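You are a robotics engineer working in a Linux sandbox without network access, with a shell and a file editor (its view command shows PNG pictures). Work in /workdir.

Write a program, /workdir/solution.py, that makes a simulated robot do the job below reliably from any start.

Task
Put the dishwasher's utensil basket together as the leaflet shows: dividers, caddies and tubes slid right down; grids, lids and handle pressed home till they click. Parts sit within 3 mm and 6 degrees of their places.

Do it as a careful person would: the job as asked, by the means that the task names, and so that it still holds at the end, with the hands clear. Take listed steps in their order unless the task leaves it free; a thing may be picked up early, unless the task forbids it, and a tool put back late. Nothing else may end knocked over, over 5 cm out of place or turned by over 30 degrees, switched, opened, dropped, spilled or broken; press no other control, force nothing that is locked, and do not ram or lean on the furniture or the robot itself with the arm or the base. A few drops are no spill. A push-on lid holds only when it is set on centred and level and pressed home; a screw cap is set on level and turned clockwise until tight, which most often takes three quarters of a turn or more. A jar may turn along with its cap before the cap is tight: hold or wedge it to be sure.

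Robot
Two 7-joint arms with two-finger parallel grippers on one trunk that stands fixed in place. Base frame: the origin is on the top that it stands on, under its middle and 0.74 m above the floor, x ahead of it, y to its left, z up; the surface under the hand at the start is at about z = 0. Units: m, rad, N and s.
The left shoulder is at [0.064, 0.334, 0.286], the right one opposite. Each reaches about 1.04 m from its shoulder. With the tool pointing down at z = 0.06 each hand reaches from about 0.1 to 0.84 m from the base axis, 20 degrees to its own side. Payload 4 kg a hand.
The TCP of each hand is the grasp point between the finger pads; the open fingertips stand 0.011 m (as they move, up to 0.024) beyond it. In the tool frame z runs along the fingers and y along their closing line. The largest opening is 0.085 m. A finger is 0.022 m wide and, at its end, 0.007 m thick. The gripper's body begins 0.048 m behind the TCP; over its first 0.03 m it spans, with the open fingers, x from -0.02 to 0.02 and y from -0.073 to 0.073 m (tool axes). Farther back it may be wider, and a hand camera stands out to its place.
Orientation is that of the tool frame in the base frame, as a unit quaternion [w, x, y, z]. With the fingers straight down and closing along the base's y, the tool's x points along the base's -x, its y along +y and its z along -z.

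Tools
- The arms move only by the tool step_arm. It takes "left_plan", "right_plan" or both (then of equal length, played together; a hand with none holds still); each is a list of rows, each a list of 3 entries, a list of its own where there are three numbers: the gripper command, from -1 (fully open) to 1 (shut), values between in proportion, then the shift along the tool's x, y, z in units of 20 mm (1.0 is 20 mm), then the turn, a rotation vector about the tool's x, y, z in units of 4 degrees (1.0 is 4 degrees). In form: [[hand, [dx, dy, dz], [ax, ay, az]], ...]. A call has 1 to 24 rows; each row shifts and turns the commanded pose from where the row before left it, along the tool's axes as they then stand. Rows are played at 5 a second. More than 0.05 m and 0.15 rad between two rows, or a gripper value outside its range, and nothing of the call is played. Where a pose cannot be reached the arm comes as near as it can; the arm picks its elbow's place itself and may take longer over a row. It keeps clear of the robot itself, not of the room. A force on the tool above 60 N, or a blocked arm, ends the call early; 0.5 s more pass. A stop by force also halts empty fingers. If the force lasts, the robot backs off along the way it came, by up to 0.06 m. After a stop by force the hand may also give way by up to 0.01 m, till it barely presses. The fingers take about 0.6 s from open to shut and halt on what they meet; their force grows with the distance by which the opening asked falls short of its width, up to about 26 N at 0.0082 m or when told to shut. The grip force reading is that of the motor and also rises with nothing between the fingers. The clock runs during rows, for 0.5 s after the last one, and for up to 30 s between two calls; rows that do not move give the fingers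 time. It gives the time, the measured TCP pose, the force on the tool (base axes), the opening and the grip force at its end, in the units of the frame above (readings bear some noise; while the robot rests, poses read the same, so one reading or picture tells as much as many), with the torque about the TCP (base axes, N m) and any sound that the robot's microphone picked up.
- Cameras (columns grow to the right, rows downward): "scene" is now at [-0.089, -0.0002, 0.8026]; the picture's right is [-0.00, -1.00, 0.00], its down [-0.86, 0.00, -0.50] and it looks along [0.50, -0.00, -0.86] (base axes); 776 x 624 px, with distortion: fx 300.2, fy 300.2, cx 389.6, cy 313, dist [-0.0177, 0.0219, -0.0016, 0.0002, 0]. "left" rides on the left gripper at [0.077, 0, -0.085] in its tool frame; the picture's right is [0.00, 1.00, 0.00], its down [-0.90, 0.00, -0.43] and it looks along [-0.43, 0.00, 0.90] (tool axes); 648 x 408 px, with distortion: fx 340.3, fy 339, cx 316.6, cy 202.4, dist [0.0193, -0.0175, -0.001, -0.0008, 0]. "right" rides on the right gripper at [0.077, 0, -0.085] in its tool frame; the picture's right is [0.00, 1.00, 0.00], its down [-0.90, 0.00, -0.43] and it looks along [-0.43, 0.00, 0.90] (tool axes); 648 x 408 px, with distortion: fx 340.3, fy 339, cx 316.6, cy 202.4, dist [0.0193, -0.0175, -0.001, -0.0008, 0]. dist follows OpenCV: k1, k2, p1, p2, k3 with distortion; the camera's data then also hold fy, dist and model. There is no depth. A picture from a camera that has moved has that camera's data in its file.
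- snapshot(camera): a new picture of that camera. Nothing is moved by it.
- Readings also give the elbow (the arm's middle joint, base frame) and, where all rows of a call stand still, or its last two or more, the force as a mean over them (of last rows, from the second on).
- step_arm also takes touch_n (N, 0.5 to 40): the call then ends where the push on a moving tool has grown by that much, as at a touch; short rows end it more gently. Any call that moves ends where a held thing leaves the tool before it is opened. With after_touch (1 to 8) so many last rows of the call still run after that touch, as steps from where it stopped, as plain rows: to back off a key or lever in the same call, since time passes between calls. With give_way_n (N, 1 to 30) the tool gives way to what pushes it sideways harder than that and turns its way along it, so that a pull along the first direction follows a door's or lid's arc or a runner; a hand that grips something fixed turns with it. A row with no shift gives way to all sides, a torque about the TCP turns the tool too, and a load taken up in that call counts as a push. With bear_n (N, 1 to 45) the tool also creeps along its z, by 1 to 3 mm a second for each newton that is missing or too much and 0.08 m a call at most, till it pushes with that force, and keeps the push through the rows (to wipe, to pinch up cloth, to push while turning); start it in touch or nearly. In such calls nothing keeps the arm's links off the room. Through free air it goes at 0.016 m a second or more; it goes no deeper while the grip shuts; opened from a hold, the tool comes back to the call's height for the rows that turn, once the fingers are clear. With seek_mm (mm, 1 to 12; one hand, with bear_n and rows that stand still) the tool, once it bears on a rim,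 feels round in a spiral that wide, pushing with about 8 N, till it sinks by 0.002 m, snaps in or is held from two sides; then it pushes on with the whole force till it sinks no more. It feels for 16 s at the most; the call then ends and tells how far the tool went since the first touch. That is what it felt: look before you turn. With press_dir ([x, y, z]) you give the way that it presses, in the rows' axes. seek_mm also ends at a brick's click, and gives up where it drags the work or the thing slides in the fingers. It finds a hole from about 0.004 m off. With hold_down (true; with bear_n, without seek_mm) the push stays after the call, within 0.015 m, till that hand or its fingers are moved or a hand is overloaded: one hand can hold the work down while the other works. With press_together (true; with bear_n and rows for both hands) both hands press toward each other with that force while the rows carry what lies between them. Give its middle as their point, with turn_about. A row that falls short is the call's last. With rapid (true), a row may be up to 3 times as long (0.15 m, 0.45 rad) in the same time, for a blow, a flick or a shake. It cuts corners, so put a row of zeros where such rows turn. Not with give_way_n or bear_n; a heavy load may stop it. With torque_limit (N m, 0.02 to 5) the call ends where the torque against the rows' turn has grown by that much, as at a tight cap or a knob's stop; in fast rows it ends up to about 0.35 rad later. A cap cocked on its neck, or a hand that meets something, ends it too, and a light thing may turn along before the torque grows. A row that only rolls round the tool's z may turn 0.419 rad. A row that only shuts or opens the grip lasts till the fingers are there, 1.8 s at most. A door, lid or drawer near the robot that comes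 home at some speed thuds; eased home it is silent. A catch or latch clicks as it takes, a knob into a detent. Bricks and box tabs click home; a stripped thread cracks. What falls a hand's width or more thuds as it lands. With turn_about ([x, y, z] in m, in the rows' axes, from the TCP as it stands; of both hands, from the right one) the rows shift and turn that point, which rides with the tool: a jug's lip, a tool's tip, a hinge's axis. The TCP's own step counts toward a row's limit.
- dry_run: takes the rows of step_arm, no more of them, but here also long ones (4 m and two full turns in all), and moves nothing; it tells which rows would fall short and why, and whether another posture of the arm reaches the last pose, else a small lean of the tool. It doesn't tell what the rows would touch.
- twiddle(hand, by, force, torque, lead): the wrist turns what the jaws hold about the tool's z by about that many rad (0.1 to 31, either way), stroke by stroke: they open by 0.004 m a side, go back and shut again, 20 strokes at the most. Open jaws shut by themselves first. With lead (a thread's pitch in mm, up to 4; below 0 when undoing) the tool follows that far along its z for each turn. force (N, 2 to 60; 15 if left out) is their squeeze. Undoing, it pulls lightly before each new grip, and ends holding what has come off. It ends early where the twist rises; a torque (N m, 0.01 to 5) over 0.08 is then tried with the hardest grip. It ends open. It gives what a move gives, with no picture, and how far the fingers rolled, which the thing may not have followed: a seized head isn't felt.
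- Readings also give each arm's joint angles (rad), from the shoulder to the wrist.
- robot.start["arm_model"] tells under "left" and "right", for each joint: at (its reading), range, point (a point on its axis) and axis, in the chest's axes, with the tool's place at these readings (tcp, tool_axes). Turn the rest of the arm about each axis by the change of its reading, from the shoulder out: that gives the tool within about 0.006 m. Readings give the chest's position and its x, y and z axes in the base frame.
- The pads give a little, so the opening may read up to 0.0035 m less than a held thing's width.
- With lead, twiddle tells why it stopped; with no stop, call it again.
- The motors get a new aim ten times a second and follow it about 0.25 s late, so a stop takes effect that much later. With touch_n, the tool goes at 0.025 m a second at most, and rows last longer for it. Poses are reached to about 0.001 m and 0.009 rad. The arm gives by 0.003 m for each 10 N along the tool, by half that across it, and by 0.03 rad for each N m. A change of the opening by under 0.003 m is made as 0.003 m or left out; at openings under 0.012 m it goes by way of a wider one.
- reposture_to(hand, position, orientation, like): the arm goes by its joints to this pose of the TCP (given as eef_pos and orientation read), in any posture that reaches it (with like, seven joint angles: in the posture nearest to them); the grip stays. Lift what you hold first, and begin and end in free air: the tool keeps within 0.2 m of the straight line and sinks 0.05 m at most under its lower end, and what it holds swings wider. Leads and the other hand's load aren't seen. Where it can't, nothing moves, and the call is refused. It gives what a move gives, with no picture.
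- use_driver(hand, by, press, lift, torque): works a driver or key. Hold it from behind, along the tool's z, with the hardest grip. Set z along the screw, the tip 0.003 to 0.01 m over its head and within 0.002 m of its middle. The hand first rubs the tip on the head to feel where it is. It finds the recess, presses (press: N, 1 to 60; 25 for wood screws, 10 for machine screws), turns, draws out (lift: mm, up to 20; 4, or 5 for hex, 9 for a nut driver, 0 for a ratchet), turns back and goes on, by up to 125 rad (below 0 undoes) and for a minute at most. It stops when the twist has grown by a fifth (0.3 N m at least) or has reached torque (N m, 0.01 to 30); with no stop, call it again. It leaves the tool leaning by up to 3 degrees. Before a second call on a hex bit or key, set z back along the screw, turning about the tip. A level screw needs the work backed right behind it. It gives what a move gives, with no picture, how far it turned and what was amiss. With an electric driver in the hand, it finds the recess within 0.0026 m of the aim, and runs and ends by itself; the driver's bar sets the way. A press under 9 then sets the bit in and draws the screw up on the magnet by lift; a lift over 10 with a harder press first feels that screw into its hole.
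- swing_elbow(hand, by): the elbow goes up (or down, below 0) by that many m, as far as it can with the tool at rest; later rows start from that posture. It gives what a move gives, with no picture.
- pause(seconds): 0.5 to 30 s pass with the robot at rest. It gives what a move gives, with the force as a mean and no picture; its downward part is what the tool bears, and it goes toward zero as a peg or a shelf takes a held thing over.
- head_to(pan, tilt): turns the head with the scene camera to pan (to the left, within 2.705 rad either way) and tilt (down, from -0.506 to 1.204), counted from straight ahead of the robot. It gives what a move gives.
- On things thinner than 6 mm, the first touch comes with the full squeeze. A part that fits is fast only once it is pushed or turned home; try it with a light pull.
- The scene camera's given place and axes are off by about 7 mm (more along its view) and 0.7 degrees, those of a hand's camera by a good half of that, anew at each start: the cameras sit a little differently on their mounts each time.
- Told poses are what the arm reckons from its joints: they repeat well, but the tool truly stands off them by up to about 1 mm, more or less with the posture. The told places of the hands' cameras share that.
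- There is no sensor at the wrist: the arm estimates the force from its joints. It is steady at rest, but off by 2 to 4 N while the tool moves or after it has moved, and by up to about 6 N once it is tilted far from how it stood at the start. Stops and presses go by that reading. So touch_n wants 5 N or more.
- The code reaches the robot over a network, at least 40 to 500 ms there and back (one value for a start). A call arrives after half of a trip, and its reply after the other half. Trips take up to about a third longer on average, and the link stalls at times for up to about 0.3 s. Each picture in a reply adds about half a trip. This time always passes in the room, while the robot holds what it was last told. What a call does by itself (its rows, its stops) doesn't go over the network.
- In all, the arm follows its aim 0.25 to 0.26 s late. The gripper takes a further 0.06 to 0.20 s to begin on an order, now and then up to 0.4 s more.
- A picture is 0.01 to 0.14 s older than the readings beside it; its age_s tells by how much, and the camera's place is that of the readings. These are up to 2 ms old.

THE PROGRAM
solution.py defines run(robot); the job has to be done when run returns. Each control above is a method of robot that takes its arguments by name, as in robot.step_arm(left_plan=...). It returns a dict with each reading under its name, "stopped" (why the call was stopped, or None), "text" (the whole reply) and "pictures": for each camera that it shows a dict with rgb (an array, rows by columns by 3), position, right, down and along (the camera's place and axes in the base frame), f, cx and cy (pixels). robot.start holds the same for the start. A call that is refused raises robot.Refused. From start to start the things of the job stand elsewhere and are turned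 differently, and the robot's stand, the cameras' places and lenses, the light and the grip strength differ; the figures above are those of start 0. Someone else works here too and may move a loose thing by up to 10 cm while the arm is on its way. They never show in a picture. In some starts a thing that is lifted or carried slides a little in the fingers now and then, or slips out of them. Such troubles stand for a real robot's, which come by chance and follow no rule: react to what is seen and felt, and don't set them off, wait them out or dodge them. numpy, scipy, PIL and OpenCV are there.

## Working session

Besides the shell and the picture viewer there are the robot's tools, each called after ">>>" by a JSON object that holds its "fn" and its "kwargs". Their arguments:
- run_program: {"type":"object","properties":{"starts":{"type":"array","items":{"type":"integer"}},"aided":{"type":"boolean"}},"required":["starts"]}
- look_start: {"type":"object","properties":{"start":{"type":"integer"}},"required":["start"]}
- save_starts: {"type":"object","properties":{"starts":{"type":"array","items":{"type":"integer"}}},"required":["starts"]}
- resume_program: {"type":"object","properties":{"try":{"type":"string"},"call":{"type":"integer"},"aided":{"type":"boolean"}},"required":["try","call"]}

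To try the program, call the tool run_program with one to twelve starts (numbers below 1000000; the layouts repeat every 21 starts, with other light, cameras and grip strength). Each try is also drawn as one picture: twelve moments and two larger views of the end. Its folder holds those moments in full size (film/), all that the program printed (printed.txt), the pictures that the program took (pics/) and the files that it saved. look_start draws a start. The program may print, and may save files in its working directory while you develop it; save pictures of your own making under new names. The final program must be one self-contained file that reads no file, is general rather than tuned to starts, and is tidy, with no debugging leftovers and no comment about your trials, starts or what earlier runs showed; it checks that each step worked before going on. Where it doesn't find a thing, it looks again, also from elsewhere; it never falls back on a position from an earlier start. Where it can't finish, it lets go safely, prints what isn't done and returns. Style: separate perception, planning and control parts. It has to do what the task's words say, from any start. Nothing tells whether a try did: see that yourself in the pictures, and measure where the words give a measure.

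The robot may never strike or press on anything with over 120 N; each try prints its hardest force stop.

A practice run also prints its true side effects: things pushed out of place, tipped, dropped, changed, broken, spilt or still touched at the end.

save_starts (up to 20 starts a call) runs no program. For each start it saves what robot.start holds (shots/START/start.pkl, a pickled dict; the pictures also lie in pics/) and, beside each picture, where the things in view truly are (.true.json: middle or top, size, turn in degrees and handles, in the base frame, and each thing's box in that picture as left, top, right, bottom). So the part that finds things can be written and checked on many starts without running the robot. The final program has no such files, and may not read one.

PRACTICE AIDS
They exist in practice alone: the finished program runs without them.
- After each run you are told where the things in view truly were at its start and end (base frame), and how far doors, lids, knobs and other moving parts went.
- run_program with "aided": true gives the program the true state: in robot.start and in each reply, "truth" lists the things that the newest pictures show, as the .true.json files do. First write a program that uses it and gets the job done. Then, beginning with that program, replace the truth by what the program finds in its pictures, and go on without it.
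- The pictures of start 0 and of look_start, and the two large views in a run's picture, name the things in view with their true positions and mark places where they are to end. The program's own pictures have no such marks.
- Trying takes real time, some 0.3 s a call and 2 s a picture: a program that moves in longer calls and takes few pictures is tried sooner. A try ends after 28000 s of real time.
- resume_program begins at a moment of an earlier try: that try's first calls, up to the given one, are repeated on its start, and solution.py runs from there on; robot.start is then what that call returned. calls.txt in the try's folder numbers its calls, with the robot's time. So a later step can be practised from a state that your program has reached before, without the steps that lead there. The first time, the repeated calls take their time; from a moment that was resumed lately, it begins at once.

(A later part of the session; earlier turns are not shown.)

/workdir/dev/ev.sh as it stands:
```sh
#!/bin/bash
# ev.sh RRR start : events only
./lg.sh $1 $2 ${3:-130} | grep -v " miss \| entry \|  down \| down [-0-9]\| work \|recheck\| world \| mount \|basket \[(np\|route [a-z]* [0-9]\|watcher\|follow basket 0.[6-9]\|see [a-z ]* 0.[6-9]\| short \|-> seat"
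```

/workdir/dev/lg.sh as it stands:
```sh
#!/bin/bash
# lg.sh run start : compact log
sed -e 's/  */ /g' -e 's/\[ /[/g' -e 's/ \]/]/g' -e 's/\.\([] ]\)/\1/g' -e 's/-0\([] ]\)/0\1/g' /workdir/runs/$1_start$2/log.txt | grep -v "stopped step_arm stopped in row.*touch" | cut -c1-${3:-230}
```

>>> {"fn": "run_program", "kwargs": {"starts": [31,33], "aided": true}}

```text
start 31: the program ran to its end; ended at 2202 s after 855 calls; force stops 0; side effects: none; picture: runs/027_start31/film.png
truly, at the start (base frame, m): utensil basket middle [0.457, 0.091, 0.05], turned 93.0 degrees; basket divider middle [0.392, 0.521, 0.052], turned -94.0 degrees; side caddy middle [0.259, 0.528, 0.039], turned 152.0 degrees; chopstick tube middle [0.456, -0.14, 0.044], turned -180.0 degrees; basket divider middle [0.387, 0.446, 0.052], turned -94.0 degrees; side caddy middle [0.27, 0.377, 0.039], turned -47.0 degrees; chopstick tube middle [0.456, -0.22, 0.044], turned -180.0 degrees; caddy lid middle [0.36, -0.18, 0.017], turned -90.0 degrees; fork grid middle [0.081, -0.12, 0.013], turned 11.0 degrees; spoon grid middle [0.245, -0.18, 0.017], turned -90.0 degrees; caddy lid middle [0.36, -0.258, 0.017], turned -90.0 degrees; fork grid middle [0.245, -0.258, 0.017], turned -90.0 degrees; spoon grid middle [0.37, -0.102, 0.017], turned -90.0 degrees; basket handle middle [0.382, 0.37, 0.082], turned -94.0 degrees; utensil basket leaflet middle [0.627, 0.167, 0.133], turned -90.0 degrees; grid tray middle [0.34, -0.18, 0.006], turned -90.0 degrees
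truly, at the end (base frame, m): utensil basket middle [0.396, 0.15, 0.05], turned 92.0 degrees; basket divider middle [0.394, 0.098, 0.052], turned 92.0 degrees; side caddy middle [0.388, 0.281, 0.035], turned 92.0 degrees; chopstick tube middle [0.456, 0.101, 0.04], turned 2.0 degrees; basket divider middle [0.39, 0.202, 0.052], turned 92.0 degrees; side caddy middle [0.397, 0.02, 0.035], turned -88.0 degrees; chopstick tube middle [0.452, 0.204, 0.04], turned 2.0 degrees; caddy lid middle [0.388, 0.285, 0.075], turned 92.0 degrees; fork grid middle [0.395, 0.072, 0.105], turned -88.0 degrees; spoon grid middle [0.391, 0.176, 0.105], turned 92.0 degrees; caddy lid middle [0.397, 0.016, 0.076], turned 92.0 degrees; fork grid middle [0.389, 0.228, 0.105], turned 92.0 degrees; spoon grid middle [0.393, 0.124, 0.105], turned 92.0 degrees; basket handle middle [0.392, 0.15, 0.082], turned -88.0 degrees; checked napkin middle [0.13, -0.519, 0.017], its own corners [[0.077, -0.516, 0.025], [0.139, -0.607, 0.003], [0.106, -0.561, 0.032], [0.07, -0.408, 0.003]], 19% lying open; divider tray middle [0.327, 0.45, 0.012], turned -94.0 degrees
The basket is put together.

start 33: the program ran to its end; ended at 1736 s after 836 calls; force stops 0; side effects: none; picture: runs/027_start33/film.png
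truly, at the start (base frame, m): utensil basket middle [0.425, 0.169, 0.05], turned 108.0 degrees; basket divider middle [0.409, 0.514, 0.052], turned -89.0 degrees; side caddy middle [0.26, 0.492, 0.039], turned 1.0 degrees; chopstick tube middle [0.456, -0.14, 0.044], turned -180.0 degrees; basket divider middle [0.41, 0.439, 0.052], turned -89.0 degrees; side caddy middle [0.287, 0.389, 0.039], turned -77.0 degrees; chopstick tube middle [0.456, -0.22, 0.044], turned -180.0 degrees; caddy lid middle [0.36, -0.18, 0.017], turned -90.0 degrees; fork grid middle [0.245, -0.102, 0.017], turned -90.0 degrees; spoon grid middle [0.245, -0.18, 0.017], turned -90.0 degrees; caddy lid middle [0.36, -0.258, 0.017], turned -90.0 degrees; fork grid middle [0.245, -0.258, 0.017], turned -90.0 degrees; spoon grid middle [0.37, -0.102, 0.017], turned -90.0 degrees; basket handle middle [0.411, 0.363, 0.082], turned -89.0 degrees; grid tray middle [0.34, -0.18, 0.006], turned -90.0 degrees; utensil basket leaflet middle [0.631, 0.149, 0.133], turned -90.0 degrees
truly, at the end (base frame, m): utensil basket middle [0.33, 0.118, 0.05], turned 105.0 degrees; basket divider middle [0.34, 0.066, 0.052], turned -75.0 degrees; side caddy middle [0.293, 0.243, 0.035], turned 106.0 degrees; chopstick tube middle [0.4, 0.082, 0.04], turned 15.0 degrees; basket divider middle [0.313, 0.167, 0.052], turned 105.0 degrees; side caddy middle [0.361, -0.01, 0.035], turned -75.0 degrees; chopstick tube middle [0.373, 0.183, 0.04], turned 16.0 degrees; caddy lid middle [0.292, 0.247, 0.075], turned 106.0 degrees; fork grid middle [0.347, 0.041, 0.105], turned -75.0 degrees; spoon grid middle [0.32, 0.142, 0.105], turned 105.0 degrees; caddy lid middle [0.362, -0.013, 0.075], turned -75.0 degrees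; fork grid middle [0.306, 0.192, 0.105], turned 105.0 degrees; spoon grid middle [0.333, 0.092, 0.105], turned 105.0 degrees; basket handle middle [0.327, 0.117, 0.082], turned 105.0 degrees; checked napkin middle [0.13, -0.519, 0.017], its own corners [[0.077, -0.516, 0.025], [0.139, -0.607, 0.003], [0.106, -0.561, 0.032], [0.07, -0.408, 0.003]], 19% lying open; divider tray middle [0.35, 0.437, 0.012], turned -89.0 degrees
The basket is put together.
```

```bash
cd /workdir/dev; ./ev.sh 027 31 150 | head -120
```

```text
 158.6 c56 p17 slide basket left [-20 20 0 0 0 0]
 197.7 c61 p18 see basket 0.33 [-49.8 60.5 -0.1 0 0 -26.7] truth[11.7, -17.1, -0.1, -25.9] tilt 0
 206.1 c65 p19 see basket 0.36 [-55.3 60.1 -0.2 0 0 -30.1] truth[6.1, -17.7, -0.2, -29.4] tilt 0
 206.1 c65 p19 slide basket left [-20 20 0 0 0 0]
 216.1 c69 p20 see basket 0.31 [-51.8 45.8 -0.1 0 0 4.1] truth[9.9, -29.8, -0.1, 4.8] tilt 0
 224.3 c73 p21 see basket 0.33 [-57.9 55.4 0 0 0 11.1] truth[3.8, -19.8, -0.0, 11.8] tilt 0
 224.3 c73 p21 TROUBLE the basket isn't where it was
 260.3 c86 p25 slide basket left [0 -15 0 0 0 0]
 284.4 c94 p26 gripped 0.0067 [-0.1 0.1 -0.2 -0.2 0.3 -0.1]
 291.4 c99 p27 slid 0.76 [1.4 0.1 0.3 0 0 -0.4]
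 291.4 c99 p27 == divider left from [0.388 0.446 0.052] seat lean 0 cost 0.0
 311.4 c106 p28 see divider 0.57 [0.2 0.1 0.2 0 -0.2 -0.2] truth[1.4, 0.2, 0.2, 0.2] tilt 0
 319.0 c109 p28 gripped 0.0029 [-0.1 0.2 -0.2 0.1 0.2 -0.2]
 386.5 c143 p38 seat 0.78 [0 -0.1 -0.1 -0.2 0 0] truth[1.4, 0.4, -0.1, 0.3] tilt 0
 386.5 c143 p38 == divider left from [0.393 0.522 0.053] seat lean 0 cost 0.0
 410.5 c153 p39 gripped 0.0029 [-0.3 0.1 -0.3 -0.2 -0.2 0]
 462.8 c176 p45 seat 0.78 [-0.1 -0.1 0.2 0.1 -0.2 0.1] truth[1.7, 0.9, 0.2, 0.1] tilt 0
 462.8 c176 p45 == spoon grid right from [0.372 -0.102 0.017] seat lean 1 cost 0.0
 494.4 c185 p46 gripped 0.0061 [0.3 0.6 -0.3 0.1 0 -0.1]
 528.9 c199 p48 INJECT spoon grid [0.394 0.126 0.117]
 533.9 c200 p48 TROUBLE the spoon grid slipped out of the fingers
 577.9 c215 p52 seated? spoon grid 0.0 truth[1.3, 52.0, -2.8, 0.5] tilt 0
 577.9 c215 p52 seated? spoon grid 0.72 truth[1.9, -0.0, 0.4, 0.4] tilt 0
 603.7 c224 p52 pressed on True
 640.7 c238 p56 seat 0.77 [0.4 0 0.8 -0.4 -0.5 0.2] truth[1.3, 0.5, 0.6, 0.3] tilt 0
 640.7 c238 p56 == spoon grid right from [0.247 -0.18 0.017] seat lean 12 cost 1.0
 668.5 c247 p57 gripped 0.0061 [0.5 0.3 -0.9 0.1 0.1 0]
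 727.4 c276 p63 pressed True
 734.8 c282 p65 seat 0.8 [0 0 0.1 0.2 0.1 0.1] truth[1.7, -0.6, 0.1, 0.1] tilt 0
 734.8 c282 p65 == fork grid left from [0.247 -0.257 0.018] seat lean 1 cost 1.5
 768.8 c294 p66 gripped 0.0061 [0 0.8 -0.9 0 0.2 0]
 826.4 c326 p74 pressed True
 833.8 c332 p76 seat 0.74 [-0.1 -0.1 0.2 0 -0.2 -0.1] truth[1.7, 0.1, 0.2, 0.1] tilt 0
 833.8 c332 p76 == fork grid right from [0.083 -0.12 0.012] seat lean 23 cost 2.2
 861.3 c341 p77 gripped 0.0061 [-0.6 -0.2 0.5 0 -0.1 0.2]
 915.6 c370 p83 pressed True
 922.9 c376 p85 seat 0.76 [0 -0.1 0.2 0 -0.5 0] truth[1.4, -0.8, 0.2, 0.3] tilt 0
 922.9 c376 p85 == caddy left from [0.26 0.528 0.038] seat lean 0 cost 0.0
 951.2 c386 p86 gripped 0.056 [0.2 0.2 0.4 0 -0.2 0.1]
1007.5 c416 p94 seat 0.72 [0.2 0.2 -0.4 0 0.2 0] truth[1.8, -0.3, -0.3, 0.3] tilt 0
1007.5 c416 p94 == caddy left from [0.271 0.377 0.038] seat lean 12 cost 1.5
1050.0 c432 p95 gripped 0.056 [-0.6 -0.1 0.3 -0.1 -0.1 0.2]
1102.4 c459 p103 seat 0.76 [0.6 0.4 -0.3 0 -0.2 -0.2] truth[1.2, -0.3, -0.2, 0.2] tilt 0
1102.4 c459 p103 == caddy lid right from [0.362 -0.259 0.017] seat lean 1 cost 0.0
1138.5 c469 p104 gripped 0.0061 [-0.2 -0.2 -0.3 -0.2 -0.1 -0.1]
1173.4 c486 p108 INJECT caddy lid [0.399 0.018 0.088]
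1180.2 c487 p108 TROUBLE the caddy lid slipped out of the fingers
1181.0 c488 p108 stopped step_arm stopped in row 1 (right hand): the held thing left the tool; the commanded pose is now the measured one [-1.2 -1.3 0
1225.9 c501 p112 seated? caddy lid 0.0 truth[-7.1, 270.5, -1.4, -0.4] tilt 0
1225.9 c501 p112 seated? caddy lid 0.7 truth[1.5, 0.3, -0.4, 0.2] tilt 0
1264.3 c516 p112 pressed on False
1294.6 c531 p116 seat 0.71 [-0.1 0 1.3 0.6 0.5 0.1] truth[2.0, 0.6, 0.4, -0.2] tilt 0
1294.6 c531 p116 == caddy lid left from [0.361 -0.18 0.016] seat lean 1 cost 1.5
1325.8 c539 p117 gripped 0.0061 [1 -0.6 0.1 0.3 0.1 0.1]
1386.3 c566 p123 pressed True
1393.5 c572 p125 seat 0.74 [-0.1 0.2 -0.2 -0.2 -0.3 -0.1] truth[1.6, 0.9, -0.1, -0.2] tilt 0
1393.5 c572 p125 == tube right from [0.458 -0.14 0.043] seat lean 13 cost 1.5
1423.6 c582 p126 gripped 0.0227 [0 -0.2 0.5 0.2 0 0.1]
1487.9 c615 p136 seat 0.66 [-1.1 0.6 -0.8 0.3 1.2 0.8] truth[0.6, 0.1, -0.6, 0.9] tilt 0
1487.9 c615 p136 == tube left from [0.458 -0.22 0.043] seat lean 12 cost 3.6
1516.4 c626 p137 gripped 0.0227 [0.5 -0.3 -0.2 -0.2 0.1 0]
1540.4 c633 p137 INJECT tube [0.458 0.205 0.175]
1545.5 c634 p137 TROUBLE the tube slipped out of the fingers
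1591.7 c648 p141 seated? tube 0.18 truth[-26.9, -27.4, 27.8, 78.7] tilt 90
1591.7 c648 p141 tumbled tube 0.6 0.71 0.77 [0.482 0.232 0.012] 91 truth[1.0, 0.3, 0.0, -0.1] tilt 90
1591.7 c648 p141 == tube left from [0.482 0.232 0.012] PINCH31 lean 7 cost 2.2
1623.2 c656 p142 gripped 0.0307 [0.3 0.4 0.7 -0.2 0.3 -0.1]
1624.7 c657 p142 -> LAY None None None
1693.8 c680 p147 == tube right from [0.24 0.058 0.012] PINCH31 lean 4 cost 0.6
1717.5 c691 p150 TROUBLE the tube isn't as it was
1717.5 c691 p150 == tube right from [0.24 0.057 0.01] PINCH31 lean 8 cost 2.3
1729.6 c697 p151 gripped 0.0312 [-0.1 0.8 -0.3 0.1 0.1 -0.2]
1731.1 c698 p151 -> HANDOVER [0.372 -0.031 0.247] 3 -0.4
1733.6 c699 p151 heard thud
1733.6 c699 p151 stopped step_arm stopped in row 5 (right hand): the held thing left the tool; the commanded pose is now the measured one [-1.4 -0.5 -
1733.6 c699 p151 TROUBLE the tube slipped out of the fingers
1768.4 c712 p155 seated? tube 0.0 truth[-2.5, 103.4, 0.9, 0.2] tilt 0
1768.4 c712 p155 tumbled tube 0.78 0.77 0.76 [0.283 0.067 0.008] 90 truth[1.4, 2.2, -4.1, 1.7] tilt 90
1768.4 c712 p155 tumbled tube 0.16 0.44 0.36 [0.016 -0.125 0.123] 115 truth[-266.1, -189.8, 111.1, -95.3] tilt 90
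1872.8 c740 p163 seated? tube 0.0 truth[-4.0, 104.8, 1.7, 0.3] tilt 0
1872.8 c740 p163 tumbled tube 0.18 0.75 0.79 [0.284 0.064 0.011] 90 truth[2.1, -0.6, -0.8, 0.6] tilt 90
1872.8 c740 p163 == tube right from [0.284 0.064 0.011] PINCH31 lean 7 cost 2.2
1908.0 c748 p164 gripped 0.0307 [0.1 -0.6 -0.5 0.2 0.2 -0.1]
1909.6 c749 p164 -> HANDOVER [0.372 -0.031 0.247] 3 -0.4
1942.9 c763 p167 gripped 0.0227 [-0.6 0.2 -0.1 0.2 -0.2 0.1]
2017.6 c792 p175 seat 0.73 [-0.4 -0.1 -1.1 0.5 0.7 0.3] truth[1.1, 0.6, -0.9, 0.4] tilt 0
2017.6 c792 p175 == handle left from [0.384 0.37 0.081] seat lean 1 cost 0.0
2044.2 c801 p176 gripped 0.0096 [0 0 -0.3 0.3 0 -0.2]
2069.9 c817 p180 INJECT handle [0.395 0.152 0.185]
2075.1 c818 p180 TROUBLE the handle slipped out of the fingers
2113.5 c832 p184 seated? handle 0.53 truth[0.9, 0.6, 0.7, 0.3] tilt 0
2113.5 c832 p184 tumbled handle 0.22 0.29 0.53 [0.394 0.151 0.084] 0 truth[1.0, 0.5, 0.8, 0.3] tilt 0
2151.1 c840 p184 pressed on True
2191.4 c854 p188 seat 0.69 [-0.2 -0.1 -0.6 0.1 0.2 0] truth[1.7, 0.4, -0.5, 0.3] tilt 0
2201.7 c855 p188 cpu 216
```

```bash
cd /workdir/dev; ./ev.sh 027 33 150 | head -120
```

```text
 139.6 c57 p17 slide basket left [0 -20 0 0 0 0]
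 182.1 c65 p18 gripped 0.0068 [-0.3 -0.1 0.3 0 0 0.1]
 187.9 c70 p19 slid 0.75 [-1.2 0.3 0.1 0 0 -0.8]
 187.9 c70 p19 == divider left from [0.41 0.438 0.052] seat lean 1 cost 0.0
 201.9 c80 p20 gripped 0.0029 [-0.1 0.6 0.3 0.3 -0.3 0.1]
 246.8 c104 p26 seat 0.51 [0.1 0.4 -0.2 0.1 0.2 0] truth[-0.2, -0.7, -0.2, -0.3] tilt 0
 246.8 c104 p26 == divider left from [0.408 0.513 0.053] seat lean 0 cost 0.0
 278.6 c115 p27 gripped 0.0029 [-0.3 0.1 -0.8 0.1 0 0.1]
 335.9 c144 p35 seat 0.58 [-0.2 -0.3 0.3 -0.2 0 -0.2] truth[-1.0, -0.4, 0.3, -0.6] tilt 0
 335.9 c144 p35 == spoon grid right from [0.369 -0.102 0.018] seat lean 0 cost 0.0
 362.4 c153 p36 gripped 0.0061 [0.9 -0.7 0.3 0.1 0.2 -0.1]
 385.6 c165 p38 INJECT spoon grid [0.427 0.121 0.117]
 389.9 c166 p38 TROUBLE the spoon grid slipped out of the fingers
 390.7 c167 p38 stopped step_arm stopped in row 1 (right hand): the held thing left the tool; the commanded pose is now the measured one [1.3 -0.2 0.9
 423.9 c181 p42 seated? spoon grid 0.0 truth[-14.4, 49.4, -1.4, -0.2] tilt 0
 423.9 c181 p42 seated? spoon grid 0.73 truth[-0.2, -1.0, 0.7, -0.0] tilt 0
 441.1 c190 p42 pressed on True
 471.4 c204 p46 seat 0.8 [0.2 -0.1 0.4 -0.1 -0.5 -0.1] truth[-0.4, -1.0, 0.3, 0.1] tilt 0
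 471.4 c204 p46 == spoon grid right from [0.243 -0.18 0.018] seat lean 12 cost 1.0
 497.7 c213 p47 gripped 0.0061 [0.4 -0.9 0.9 -0.1 0 0.1]
 544.4 c246 p55 pressed True
 549.7 c252 p57 seat 0.81 [-0.1 0 0 -0.1 0.5 0.1] truth[-1.0, -1.1, 0.0, 0.3] tilt 0
 549.7 c252 p57 == fork grid right from [0.244 -0.102 0.018] seat lean 0 cost 0.0
 568.3 c261 p58 gripped 0.0061 [0 0.2 0.1 -0.3 0 0]
 583.2 c272 p60 INJECT fork grid [0.441 0.071 0.118]
 587.5 c273 p60 TROUBLE the fork grid slipped out of the fingers
 588.3 c274 p60 stopped step_arm stopped in row 1 (right hand): the held thing left the tool; the commanded pose is now the measured one [1.7 -0.9 -0.
 620.1 c288 p64 seated? fork grid 0.0 truth[-42.9, 149.9, -3.0, -0.6] tilt 0
 620.1 c288 p64 seated? fork grid 0.78 truth[-0.9, -0.9, 0.5, -0.2] tilt 0
 640.0 c297 p64 pressed on True
 673.0 c311 p68 seat 0.76 [-0.1 0 0 -0.4 -0.6 0.1] truth[-0.9, -0.7, 0.1, -0.3] tilt 0
 673.0 c311 p68 == fork grid left from [0.244 -0.259 0.018] seat lean 1 cost 1.5
 689.6 c319 p69 gripped 0.0061 [0.4 0.6 -0.5 -0.2 0.1 0]
 736.5 c347 p75 pressed True
 742.0 c353 p77 seat 0.72 [0 0 0.1 -0.1 -0.3 -0.1] truth[-0.4, -0.7, 0.2, -0.6] tilt 0
 742.0 c353 p77 == caddy left from [0.26 0.491 0.039] seat lean 0 cost 0.4
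 767.5 c364 p78 gripped 0.0562 [-0.1 0.2 0.2 0.1 -0.1 0.1]
 820.0 c393 p86 seat 0.76 [0.3 -0.2 -0.1 -0.1 0.1 0.1] truth[-0.7, -1.9, -0.0, -0.4] tilt 0
 820.0 c393 p86 == caddy left from [0.288 0.387 0.039] seat lean 12 cost 2.0
 849.3 c405 p87 gripped 0.0562 [0 0.1 0.4 0.1 0.1 -0.1]
 894.6 c434 p95 seat 0.77 [-0.1 -0.4 0 -0.1 -0.1 -0.1] truth[-0.0, -0.7, 0.2, -0.6] tilt 0
 894.6 c434 p95 == caddy lid right from [0.358 -0.259 0.017] seat lean 1 cost 0.0
 921.1 c444 p96 gripped 0.0061 [-1 -0.6 -0.6 -0.2 0.1 0.1]
 958.3 c472 p102 pressed True
 963.6 c478 p104 seat 0.69 [-0.2 0.1 -0.1 -0.1 -0.6 0.1] truth[-1.2, -1.2, -0.1, 0.1] tilt 0
 963.6 c478 p104 == caddy lid left from [0.358 -0.181 0.017] seat lean 0 cost 1.5
 986.4 c488 p105 gripped 0.0061 [0.5 -0.3 -0.1 0.2 -0.2 0.2]
 987.6 c491 p105 INJECT caddy lid [0.36 -0.182 0.036]
 991.5 c492 p105 TROUBLE the caddy lid slipped out of the fingers
1026.3 c508 p109 seated? caddy lid 0.0 truth[-73.2, 258.3, -0.2, 2.1] tilt 0
1026.3 c508 p109 tumbled caddy lid 1.02 0.97 0.77 [0.359 -0.181 0.017] 1 truth[-1.0, -0.8, -0.3, -0.2] tilt 0
1026.3 c508 p109 == caddy lid left from [0.359 -0.181 0.017] seat lean 1 cost 1.5
1059.5 c518 p110 gripped 0.0061 [0.9 0 0.1 -0.3 0.1 -0.1]
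1112.1 c549 p118 pressed True
1117.4 c555 p120 seat 0.72 [0 -0.3 -0.3 0.1 -0.6 0.2] truth[-0.1, -1.0, -0.2, -0.7] tilt 0
1117.4 c555 p120 == tube left from [0.455 -0.141 0.043] seat lean 13 cost 2.5
1145.5 c566 p121 gripped 0.0227 [0.1 0.1 -0.5 -0.3 0 0.2]
1148.3 c570 p121 INJECT tube [0.456 -0.141 0.175]
1152.5 c571 p121 TROUBLE the tube slipped out of the fingers
1182.2 c585 p125 seated? tube 0.0 truth[83.8, 361.6, 24.9, 84.0] tilt 90
1182.2 c585 p125 seated? tube 0.0 truth[112.2, 261.1, 23.8, 83.8] tilt 90
1182.2 c585 p125 tumbled tube 0.84 0.78 0.75 [0.379 -0.148 0.014] 90 truth[0.2, -0.1, -1.7, 0.0] tilt 90
1259.3 c612 p133 seated? tube 0.0 truth[84.9, 361.4, 23.4, 84.1] tilt 90
1259.3 c612 p133 seated? tube 0.0 truth[111.1, 261.3, 24.5, 83.9] tilt 90
1259.3 c612 p133 tumbled tube 0.28 0.93 0.81 [0.379 -0.148 0.016] 91 truth[-0.1, -0.5, -0.2, -0.0] tilt 90
1259.3 c612 p133 == tube left from [0.456 -0.221 0.043] seat lean 13 cost 2.9
1294.5 c622 p134 gripped 0.0227 [0 0.2 0 0.2 -0.1 0]
1348.2 c654 p144 seat 0.7 [-1.3 -0.7 -0.4 0 1.2 -0.4] truth[-1.8, -1.0, -0.3, 0.2] tilt 0
1348.2 c654 p144 == tube right from [0.379 -0.148 0.016] PINCH31 lean 8 cost 2.3
1374.7 c664 p145 gripped 0.0317 [-0.4 -0.4 -1.2 0 0 0.1]
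1375.9 c665 p145 -> HANDOVER [0.359 -0.029 0.242] -162 -0.4
1399.7 c679 p148 gripped 0.0227 [-0.9 0.1 -0.5 0 -0.1 0]
1425.5 c691 p150 INJECT tube [0.493 0.112 0.176]
1430.2 c692 p150 TROUBLE the tube slipped out of the fingers
1472.0 c706 p154 seated? tube 0.45 truth[-12.2, -43.0, 29.8, 41.3] tilt 90
1472.0 c706 p154 tumbled tube 0.53 0.74 0.79 [0.504 0.155 0.012] 90 truth[0.0, -1.0, -0.4, -0.3] tilt 90
1472.0 c706 p154 slide basket left [-90 -30 0 0 0 0]
1493.3 c713 p155 gripped 0.0061 [0.5 -0.3 -0.3 0 0.3 0]
1501.6 c718 p156 slid 0.76 [-1.7 0.3 -0.1 0 0 -0.2]
1530.8 c731 p160 == tube left from [0.504 0.155 0.012] PINCH31 lean 7 cost 2.2
1559.7 c742 p162 gripped 0.0313 [-0.8 0.2 0.9 0.4 0 0]
1560.9 c743 p162 -> HANDOVER [0.354 0.028 0.242] 177 -0.4
1590.8 c757 p165 gripped 0.023 [0 -0.4 -0.1 0.2 0 0.2]
1648.0 c791 p175 seat 0.71 [-1 0.5 -0.7 0 0.6 0.8] truth[-1.1, -1.5, -0.6, 0.2] tilt 0
1648.0 c791 p175 == handle left from [0.411 0.364 0.081] seat lean 1 cost 0.0
1670.6 c801 p176 gripped 0.0097 [-0.2 0.2 0 0.1 0.1 0]
1718.4 c828 p182 pressed True
1724.1 c834 p184 seat 0.73 [0.5 0 -1.2 0.4 -0.1 -0.1] truth[-0.9, -0.5, -1.0, -0.4] tilt 0
1736.2 c836 p184 cpu 167
```

```bash
cd /workdir/dev; cat src/k_fitter.py
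```

```text
from j_scout import *  #DEV


# ======================================================================
# Control: taking hold and letting go
# ======================================================================

class Handler:
    def __init__(self, world, space, pilot):
        self.world, self.space, self.pilot = world, space, pilot

    def see(self, views, body):
        """Updates the pose of a thing that is about where it was; tells whether the views show it there."""
        others = [other for other in self.world.things if other is not body]
        standing = body in self.world.assembly
        if standing:
            self.world.put(body, levelled(body.pose))
        seen, merit = follow(views, body, others, STANDING if standing else STILL if is_upright(body) else LYING)
        if body.shape in (CADDY, TUBE) and not standing and merit > 0.7 * LIKELY:
            turned, turned_merit = check_turn(views, seen, others)
            if turned_merit > merit and gap_between(seen.pose, turned.pose)[1] > 4 * DEG:
                seen, merit = turned, turned_merit
        STATE['host'] = merit  #LOG
        if not standing or merit < LIKELY:  #LOG
            note("see", body.shape.name, round(merit, 2), tw(body.pose, seen.pose), off_truth(seen))  #LOG
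        if merit < LIKELY + 0.1 * (not standing):
            return False
        self.world.put(body, seen.pose)
        return True

    def see_from_aside(self, arm, body):
        """A picture of the body from another side than the hand's camera is on."""
        obstacles, side = self.space.obstacles(arm), heading(arm.aim)
        poses = (look_pose(arm, body.middle, side + turned * DEG, 55 * DEG, 0.3) for turned in (60, -60, 120, -120, 180))
        return [self.pilot.picture_from(arm, pose)
                for pose in islice((pose for pose in poses if self.space.reachable(arm, pose, obstacles)), 1)]

    def close_in(self, arm, body, grip):
        """Brings the open hand before the body, as a last look shows it."""
        start, views = body.pose, []
        for _ in range(3):
            before = body.pose
            views.append(self.pilot.picture_from(arm, body.pose @ grip.backed()))
            if not self.see(views, body):
                views += self.see_from_aside(arm, body) if len(views) == 1 else []
                if not self.see(views, body):
                    raise Trouble(f"the {body.shape.name} isn't where it was", body.middle)
            distance, angle = gap_between(start @ grip.pose, body.pose @ grip.pose)
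            if distance > 12 * MM or angle > 12 * DEG:
                raise Trouble(f"the {body.shape.name} isn't as it was")
            distance, angle = gap_between(before @ grip.pose, body.pose @ grip.pose)
            if distance < 2.5 * MM and angle < 3 * DEG:
                break
        self.pilot.travel(arm, body.pose @ grip.backed())

    @staticmethod
    def straddle(arm, goal, grip):
        """Gets the fingers over a thing that is barely narrower than they open: one goes first and nudges it."""
        tip = shift(0, grip.opening / 2, fingertip(grip.opening))
        rolled = tip @ turn(x=6 * DEG) @ inverse(tip)
        outside = goal @ shift(y=4 * MM) @ rolled
        arm.feel(outside @ shift(z=-25 * MM), outside @ shift(z=-6 * MM))
        arm.feel(outside @ shift(z=4 * MM), stride=1 * MM)
        nudged = frame(-7 * MM * goal[:3, 1]) @ arm.aim
        arm.feel(nudged, nudged @ inverse(rolled), stride=2 * MM, touch=12.0)

    def take_hold(self, arm, body, grip):
        arm.set_fingers(grip.opening)
        self.close_in(arm, body, grip)
        start, goal = arm.aim, body.pose @ grip.pose
        if grip.opening - grip.width < 5 * MM:
            self.straddle(arm, goal, grip)
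        else:
            arm.feel(goal)
        if gap_between(arm.pose, goal)[0] < 6 * MM:
            arm.set_fingers(grip.width - 12 * MM)
            note("gripped", arm.opening, tw(goal, arm.pose))  #LOG
            if arm.has_between_pads(grip.width):
                arm.load, arm.grip = body, grip
                return
        note("missed", arm.opening, tw(goal, arm.pose))  #LOG
        arm.set_fingers(grip.opening)
        arm.move(start, stride=12 * MM)
        raise Trouble(f"the fingers didn't close on the {body.shape.name}", body.middle)

    def pick(self, pick):
        self.pilot.make_way_for(pick.arm)
        self.take_hold(pick.arm, pick.part, pick.grip)
        pick.arm.rise(20 * MM, stride=7 * MM)

    def see_held(self, arm, views):
        """Updates how the load lies in the hand; tells whether the views show it."""
        body, tool = arm.load, views[0].tool
        merit = see_in_hand(views, body, arm.held, self.world.things)
        STATE['held'] = merit  #LOG
        if merit > LIKELY:
            arm.grip = arm.grip.slid_to(inverse(between_pads(body, inverse(tool) @ body.pose, arm.held)))
        body.pose = tool @ arm.held
        return merit > LIKELY

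    @staticmethod
    def let_go(arm, share=1.0):
        """Opens the fingers a little and draws them off."""
        body, grip, arm.load = arm.load, arm.grip, None
        arm.set_fingers(grip.width + 10 * MM)
        arm.move(frame(share * body.pose[:3, :3] @ grip.retreat) @ arm.aim, stride=12 * MM)

    def set_down(self, arm, goal):
        """Lowers the load to the table."""
        self.pilot.make_way_for(arm)
        self.see_held(arm, [self.pilot.picture_from(arm, shift(z=30 * MM) @ goal @ arm.grip.pose)])
        arm.feel(*(shift(z=height) @ goal @ arm.grip.pose for height in (20 * MM, -8 * MM)), stride=2 * MM)
        arm.rise(1 * MM)
        self.let_go(arm)

    def set_down_below(self, arm):
        """Lowers the load onto whatever is under it."""
        arm.feel(shift(z=-arm.load.middle[2]) @ arm.aim)
        self.let_go(arm)

    def hand_over(self, arm, placing):
        taker, part = self.space.other(arm), arm.load
        self.pilot.make_way_for(arm)
        self.pilot.travel(arm, placing.goal @ arm.grip.pose)
        taker.set_fingers(placing.taking.opening)
        self.see_held(arm, [self.pilot.picture(arm),
                            self.pilot.picture_from(taker, part.pose @ placing.taking.backed(2))])
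        taker.feel(part.pose @ placing.taking.backed())
        self.take_hold(taker, part, placing.taking)
        self.let_go(arm, share=2)

    def drag(self, pick, move):
        """Bears on a part with the shut fingers and draws it along the table."""
        arm, part = pick.arm, pick.part
        self.pilot.make_way_for(arm)
        arm.set_fingers(0)
        self.close_in(arm, part, pick.grip)
        arm.feel(*(shift(z=height) @ part.pose @ pick.grip.pose for height in (8 * MM, -25 * MM)), stride=2 * MM)
        note("  bearing", arm.read("ft_force"), arm.pose[:3, 3])  #LOG
        arm.move(frame(move) @ arm.aim, stride=3 * MM, bear_n=8.0, press_dir=(-arm.aim[2, :3]).tolist())
        note("  bearing", arm.read("ft_force"), arm.pose[:3, 3])  #LOG
        arm.aim = arm.pose
        part.pose = frame(move) @ part.pose
        arm.rise(40 * MM)

    def slide_basket(self, pick, goal):
        arm, basket = pick.arm, self.world.basket
        self.pilot.make_way_for(arm)
        self.take_hold(arm, basket, pick.grip)
        start = basket.pose
        arm.feel(goal @ pick.grip.pose, touch=12.0)
        self.let_go(arm)
        reached, basket.pose = basket.pose, start
        self.world.put(basket, reached)
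        self.see([self.pilot.picture(arm)], basket)
        note("slid", round(STATE['host'], 2), tw(goal, basket.pose))  #LOG

    def pour(self, arm, tools):
        """Takes the held basket through these poses of the tool, and back at the height of the last one."""
        self.pilot.travel(arm, tools[0])
        for tool in tools[1:]:
            self.swing_with(arm, tool)
            arm.picture()  #LOG
        for tool in tools[-4::-2]:
            self.swing_with(arm, shift(z=max(0.0, (tools[-1] - tool)[2, 3])) @ tool)

    @staticmethod
    def swing_with(arm, goal):
        joints = arm.kinematics.solve(goal, arm.joints)
        if joints is None or arm.swing(joints, goal):
            arm.feel(goal, touch=20.0)


# ======================================================================
# Control: putting a part into its seat
# ======================================================================

# Shifts of the aim, in the part's x and y, for one try after another.
TRIES = np.array([(0, 0), (0, 0), (1, 0), (-1, 0), (0, 1), (0, -1), (2, 0), (-2, 0)]) * MM


class Fitter:
    def __init__(self, world, space, pilot, handler):
        self.world, self.space, self.pilot, self.handler = world, space, pilot, handler

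    def agree_on_basket(self, views):
        """Brings the views in line with one another by the basket, which they all show."""
        world, told = self.world, [view.pose for view in views]
        others = [body for body in world.things if body is not world.basket]
        for _ in range(2):
            seen = Body(world.basket.shape, levelled(world.basket.pose))
            merit = register(views, seen, others)
            STATE['host'] = merit  #LOG
            if merit > LIKELY + 0.1:
                return world.put(world.basket, seen.pose)
            note("basket?", round(merit, 2), tw(world.basket.pose, seen.pose))  #LOG
            for view, pose in zip(views, told):
                view.pose = pose
            self.handler.see(views, world.basket)
        raise Trouble("the basket isn't where it was", world.basket.middle)

    def see_host(self, views, seat):
        self.agree_on_basket(views)
        if seat.on:
            seat.on.part.pose = self.world.basket.pose @ seat.on.pose
            fit_alone(views, seat.on.part, self.world.things, HANGING, REGISTERED)

    def look_at_work(self, cameras, seat):
        """Sees the held part and its seat's host in the same pictures; gives the part's pose."""
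        world, arm, part, host = self.world, cameras[0], cameras[0].load, self.world.host(seat)
        views = [self.pilot.picture(each) for each in cameras]
        held, before = arm.held, host.pose  #LOG
        self.see_host(views, seat)
        views[0].tool = tool = views[0].pose @ inverse(arm.camera @ arm.mount)
        if not (self.handler.see_held(arm, views) and arm.grip.seating):
            arm.grip = replace(arm.grip, seating=False)
            arm.feel(shift(z=60 * MM) @ arm.aim, touch=15.0)
            raise Trouble(f"the {part.shape.name} isn't held as it was")
        seen = Body(host.shape, host.pose)
        fit(views, {part: Play(tool, in_hand_spread(part)), seen: Play(seen.pose, HANGING if seat.on else STANDING)},
            [body for body in world.things if body is not host], work_spreads(views))
        world.put(host, seen.pose)
        note("work", np.round([STATE['held'], STATE['host']], 2), "held", tw(held, inverse(tool) @ part.pose), "host", tw(before, host.pose))  #LOG
        return part.pose

    def line_up(self, cameras, seat, wanted, key):
        """Brings the held part to the wanted pose, which is given in the frame of the seat's host."""
        arm, host = cameras[0], self.world.host(seat)
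        for leeway in np.arange(0.6, 1.1, 0.1) * MM:
            pose = self.look_at_work(cameras, seat)
            miss = twist_between(pose @ key, host.pose @ wanted @ key)
            note("  miss", tw(wanted @ key, inverse(host.pose) @ pose @ key))  #LOG
            turned = np.abs(miss[3:]).max() > (0.6 if HANDLING[arm.load.shape].plate else 1.2) * DEG
            if not turned and np.abs(miss[:2]).max() < leeway and abs(miss[2]) < 1.2 * MM:
                break
            arm.feel(host.pose @ wanted @ inverse(pose) @ arm.aim if turned else frame(miss[:3].round(3)) @ arm.aim)

    def post_watcher(self, arm, ready, seated):
        """Brings the other hand's camera to see the held part at its seat; gives the hands that look."""
        watcher, shape = self.space.other(arm), arm.load.shape
        points = [HANDLING[shape].key + 8 * MM * corners_of(np.array([[-1] * 3, [1] * 3])), corners_of(shape.bounds)]
        watcher.set_fingers(WIDEST)
        poses = self.space.watch_poses(watcher, apply(ready, np.concatenate(points)), seated @ arm.grip.pose)
        for pose in islice(poses, 3):
            with suppress(Trouble):
                self.pilot.travel(watcher, pose)
                note("  watcher", np.round(pose[:3, 3], 2))  #LOG
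                return [arm, watcher]
        note("  watcher", False)  #LOG
        self.pilot.park(watcher)
        return [arm]

    def put_in(self, arm, seat, goal):
        """Lines the held part up with its seat and slides it down; gives the hands that look on."""
        host, handling = self.world.host(seat), HANDLING[seat.shape]
        mouth, camera_side = handling.mouth, arm.grip.pose[1, 0] > 0
        key = (HALF_TURN if handling.plate and not camera_side else np.eye(4)) @ frame(handling.key)

        def place(height, along=0.0, tilt=0.0, out=0.0):
            return shift(z=height) @ goal @ key @ shift(out, along) @ turn(x=-tilt) @ inverse(key)

        corner_first = (-1.3 * MM, 4 * DEG) if handling.plate else (0.0, 0.0)
        ready, aside = place(mouth + 5 * MM, *corner_first), 4 * MM * handling.railed
        high = place(CARRY_HEIGHT - (host.pose @ goal)[2, 3], *corner_first, out=aside)
        entry = [place(mouth - 5 * MM)]
        if handling.plate:
            entry = [place(mouth - 1.5 * MM, *corner_first), place(mouth - 4 * MM, 0.7 * MM, 4 * DEG),
                     place(mouth - 8 * MM, 1.2 * MM, 4 * DEG), place(mouth - 9 * MM, 0.8 * MM)]
        self.pilot.make_way_for(arm)
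        self.pilot.travel(arm, host.pose @ high @ arm.grip.pose)
        cameras = self.post_watcher(arm, host.pose @ ready, host.pose @ goal)
        way_down = [high, place(mouth + 5 * MM, *corner_first, out=aside)]
        for change in TRIES:
            self.look_at_work(cameras, seat)
            arm.feel(*(host.pose @ pose @ arm.grip.pose for pose in way_down))
            way_down = way_down[-1:]
            self.line_up(cameras, seat, ready, key)
            lined_up, base, arm.clicked = arm.aim, shift(*change) @ inverse(host.pose @ ready) @ arm.aim, False
            stopped = arm.feel(*(host.pose @ pose @ base for pose in (ready, *entry)), stride=1 * MM)
            note("  entry", stopped and stopped[:30], tw(goal, inverse(host.pose) @ arm.pose @ arm.held))  #LOG
            if not stopped and self.slide_down(arm, host.pose @ goal @ key, key):
                return cameras
            arm.move(shift(z=(lined_up - arm.aim)[2, 3] + 4 * MM) @ arm.aim, stride=5 * MM)
        raise Trouble(f"the {seat.shape.name} doesn't go in", host.middle)

    @staticmethod
    def slide_down(arm, key_goal, key):
        """Lowers the part till it stands on something; tells whether it has gone in."""
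        def height():
            return (arm.load.pose @ key - key_goal)[2, 3]

        for _ in range(3):
            if height() < 12 * MM or not arm.feel(shift(z=8 * MM - height()) @ arm.aim, stride=4 * MM):
                arm.feel(shift(z=-10 * MM - height()) @ arm.aim, stride=1 * MM)
            note("  down", round(height() / MM, 1), arm.read("ft_force"))  #LOG
            if height() < 3.5 * MM:
                return True
            if height() > HANDLING[arm.load.shape].mouth - 15 * MM:
                return False
        return height() < 20 * MM

    def confirm(self, views, seat, part):
        """Notes the seat as filled if the views show the part right down in it."""
        world, host = self.world, self.world.host(seat)
        self.see_host(views, seat)
        home = min((host.pose @ seat.pose @ way for way in HANDLING[part.shape].turns),
                   key=lambda pose: gap_between(pose, part.pose)[1])
        merit = see_in_seat(views, part, home, world.things)
        note("  seat", round(merit, 2), np.round(self.world.offset(seat, part) / ((MM,) * 3 + (DEG,) * 3), 1), off_truth(part))  #LOG
        if merit < LIKELY or not world.is_home(seat, part):
            raise Trouble(f"the {part.shape.name} isn't home", part.middle)
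        world.fill(seat, part)

    def mount(self, arm, placing):
        part, clicks = arm.load, HANDLING[arm.load.shape].clicks
        cameras = self.put_in(arm, placing.seat, placing.goal)
        if clicks:
            arm.press(32.0)
            note("  pressed", arm.clicked)  #LOG
        self.handler.let_go(arm, share=1.15)
        if clicks and not arm.clicked:
            raise Trouble(f"the {part.shape.name} didn't click", part.middle)
        self.confirm([self.pilot.picture(each) for each in cameras], placing.seat, part)

    def press_home(self, pick):
        """Presses on the top of a part that sits loosely in its seat, with the fingers shut."""
        arm, part, shape = pick.arm, pick.part, pick.part.shape
        self.pilot.make_way_for(arm)
        arm.set_fingers(0)
        self.pilot.travel(arm, part.pose @ pick.grip.backed())
        start, top = arm.aim, (-23.5 * MM * (shape is CADDY) - 10.5 * MM * (shape is TUBE), 0, shape.bounds[1, 2])
        touching = frame(apply(part.pose, top), start[:3, :3]) @ shift(z=-fingertip(0))
        arm.clicked = False
        arm.feel(shift(z=15 * MM) @ touching, shift(z=-15 * MM) @ touching, stride=2 * MM)
        arm.press(32.0 if HANDLING[shape].clicks else 15.0)
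        note("  pressed on", arm.clicked)  #LOG
        arm.move(start, stride=12 * MM)
```

```bash
cd /workdir/dev; ./lg.sh 027 31 220 | sed -n '1,45p'; echo ......; ./lg.sh 027 31 220 | awk '$1>1130 && $1<1300'
```

```text
 121.5 c42 p13 mount right 4 [-1.7 -0.4 -1.7 -0.1 0.1 0.1]
 121.5 c42 p13 route right 2
 158.6 c56 p17 mount left 4 [1.4 0.9 -1.2 -0.2 0 0.2]
 158.6 c56 p17 basket [(np.float64(0.6358938901250446), 220), (np.float64(0.30531977847986524), 312)]
 158.6 c56 p17 world basket(459,91,50|93) leaflet(607,165,132|-0) caddy(271,377,39|-46) caddy(260,528,38|152) tube(458,-141,43|180) tube(458,-221,43|180) spoon grid(372,-103,16|-90) spoon grid(247,-180,18|-90) fork grid(
 158.6 c56 p17 slide basket left [-20 20 0 0 0 0]
 197.7 c61 p18 see basket 0.33 [-49.8 60.5 -0.1 0 0 -26.7] truth[11.7, -17.1, -0.1, -25.9] tilt 0
 206.1 c65 p19 see basket 0.36 [-55.3 60.1 -0.2 0 0 -30.1] truth[6.1, -17.7, -0.2, -29.4] tilt 0
 206.1 c65 p19 slide basket left [-20 20 0 0 0 0]
 216.1 c69 p20 see basket 0.31 [-51.8 45.8 -0.1 0 0 4.1] truth[9.9, -29.8, -0.1, 4.8] tilt 0
 224.3 c73 p21 see basket 0.33 [-57.9 55.4 0 0 0 11.1] truth[3.8, -19.8, -0.0, 11.8] tilt 0
 224.3 c73 p21 TROUBLE the basket isn't where it was
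 260.3 c86 p25 follow basket 0.76 [-60.7 76.3 -0.2 0 0 -1] truth[1.1, 0.3, -0.2, -0.3] tilt 0
 260.3 c86 p25 recheck caddy 0.7 [-0.5 0.2 -0.3 0.1 -0.1 0.1]
 260.3 c86 p25 recheck tube 0.74 [0.2 0.4 -0.1 0 0.1 -0.1]
 260.3 c86 p25 recheck tube 0.65 [0.1 0.2 0 0.4 -0.1 0.3]
 260.3 c86 p25 recheck spoon grid 0.75 [-0.2 0.3 0.4 -0.2 -0.2 0.2]
 260.3 c86 p25 recheck spoon grid 0.72 [0.1 -0.1 -0.2 0.3 0 0.1]
 260.3 c86 p25 recheck fork grid 0.78 [0.5 0.7 -0.3 -0.6 0.1 0.2]
 260.3 c86 p25 recheck fork grid 0.67 [0.5 -0.7 -0.2 -0.1 -0.2 -0.1]
 260.3 c86 p25 recheck handle 0.71 [-0.4 1.5 -0.3 0.5 0.1 0.6]
 260.3 c86 p25 recheck tray 0.55 [-0.3 2 -0.1 -0.4 0 0.3]
 260.3 c86 p25 world basket(398,167,50|92) leaflet(607,165,132|-0) caddy(271,377,38|-46) caddy(260,528,38|152) tube(458,-140,43|180) tube(458,-221,43|-180) spoon grid(372,-102,17|-90) spoon grid(247,-180,17|-90) fork gri
 260.3 c86 p25 slide basket left [0 -15 0 0 0 0]
 284.4 c94 p26 gripped 0.0067 [-0.1 0.1 -0.2 -0.2 0.3 -0.1]
 291.4 c99 p27 slid 0.76 [1.4 0.1 0.3 0 0 -0.4]
 291.4 c99 p27 == divider left from [0.388 0.446 0.052] seat lean 0 cost 0.0
 295.2 c101 p27 route left 2
 311.4 c106 p28 see divider 0.57 [0.2 0.1 0.2 0 -0.2 -0.2] truth[1.4, 0.2, 0.2, 0.2] tilt 0
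 319.0 c109 p28 gripped 0.0029 [-0.1 0.2 -0.2 0.1 0.2 -0.2]
 320.6 c110 p28 -> seat [0.052 0 0.004] 180 0.0
 322.5 c111 p28 route left 2
 337.7 c114 p28 watcher [0.42 0.06 0.27]
 341.3 c118 p30 work [0.81 0.74] held [-0.1 0.2 -0.1 -0.1 0.2 0] host [-0.2 0.3 -0.1 0 0 -0.1]
 348.9 c123 p32 work [0.8 0.72] held [-0.4 0.2 0.5 0 -0.1 -0.1] host [-0.3 -0.2 0.1 0 0 0]
 348.9 c123 p32 miss [0.1 -2.1 -0.3 -0.1 0.2 0.2]
 355.0 c128 p34 work [0.81 0.72] held [0 0.3 0.1 -0.1 0.1 0] host [0.1 0.1 -0.1 0 0 0.1]
 355.0 c128 p34 miss [-0.2 -0.7 -0.5 -0.1 0.3 0.1]
 361.1 c133 p36 work [0.8 0.73] held [-0.2 0.2 0.3 -0.1 0.1 0.1] host [-0.2 0.2 0 0 0 0]
 361.1 c133 p36 miss [-0.3 0.3 0.5 -0.1 0.2 -0.1]
 370.7 c135 p36 entry None [0.1 1.9 87.9 0.1 -0.2 0]
 379.1 c137 p36 down 0.8 [0.3 -0.2 1.4]
 386.5 c143 p38 seat 0.78 [0 -0.1 -0.1 -0.2 0 0] truth[1.4, 0.4, -0.1, 0.3] tilt 0
 386.5 c143 p38 == divider left from [0.393 0.522 0.053] seat lean 0 cost 0.0
 395.3 c145 p38 route left 2
......
1132.0 c466 p104 see caddy lid 0.66 [-0.8 0.3 0.2 0.1 0.9 0.2] truth[1.1, -0.6, 0.1, -0.0] tilt 0
1138.5 c469 p104 gripped 0.0061 [-0.2 -0.2 -0.3 -0.2 -0.1 -0.1]
1140.0 c470 p104 -> seat [0 0 0.062] 0 0.0
1152.2 c473 p104 route left 2
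1161.0 c475 p104 watcher [0.25 0.1 0.29]
1164.5 c479 p106 work [0.73 0.76] held [-1.9 -0.1 -0.5 0.1 0.1 0] host [0.2 -0.9 0.2 0.1 0.1 0.2]
1173.4 c484 p108 work [0.67 0.77] held [-0.3 -0.1 -0.1 0.1 -0.9 0.1] host [-0.1 0.4 0.2 0 0 0.1]
1173.4 c484 p108 miss [-1.1 1.7 -0.1 0 -0.7 -0.2]
1173.4 c486 p108 INJECT caddy lid [0.399 0.018 0.088]
1180.2 c487 p108 TROUBLE the caddy lid slipped out of the fingers
1181.0 c488 p108 stopped step_arm stopped in row 1 (right hand): the held thing left the tool; the commanded pose is now the measured one [-1.2 -1.3 0.7]
1225.9 c501 p112 follow basket 0.71 [-0.3 0.8 0.2 0 0 0.2] truth[1.5, 0.7, 9.1, 0.6] tilt 0
1225.9 c501 p112 recheck tube 0.74 [-0.2 0.4 0.2 0.2 -0.1 1.7]
1225.9 c501 p112 recheck tube 0.67 [0.3 0 0 -0.5 -0.1 -2.8]
1225.9 c501 p112 recheck caddy lid 0.74 [-0.3 0.2 -0.1 0.2 0 0.2]
1225.9 c501 p112 recheck tray 0.49 [0.2 -0.7 -0.4 -0.3 0 0]
1225.9 c501 p112 seated? caddy lid 0.0 truth[-7.1, 270.5, -1.4, -0.4] tilt 0
1225.9 c501 p112 seated? caddy lid 0.7 truth[1.5, 0.3, -0.4, 0.2] tilt 0
1225.9 c501 p112 world basket(398,153,59|92) leaflet(607,165,132|-0) caddy(397,21,35|-88) caddy(390,284,35|92) tube(458,-140,43|-179) tube(458,-220,43|178) tray(342,-179,4|90) tray(329,452,4|-94) caddy lid(361,-180,16|-9
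1264.3 c516 p112 pressed on False
1294.6 c531 p116 seat 0.71 [-0.1 0 1.3 0.6 0.5 0.1] truth[2.0, 0.6, 0.4, -0.2] tilt 0
1294.6 c531 p116 == caddy lid left from [0.361 -0.18 0.016] seat lean 1 cost 1.5
```

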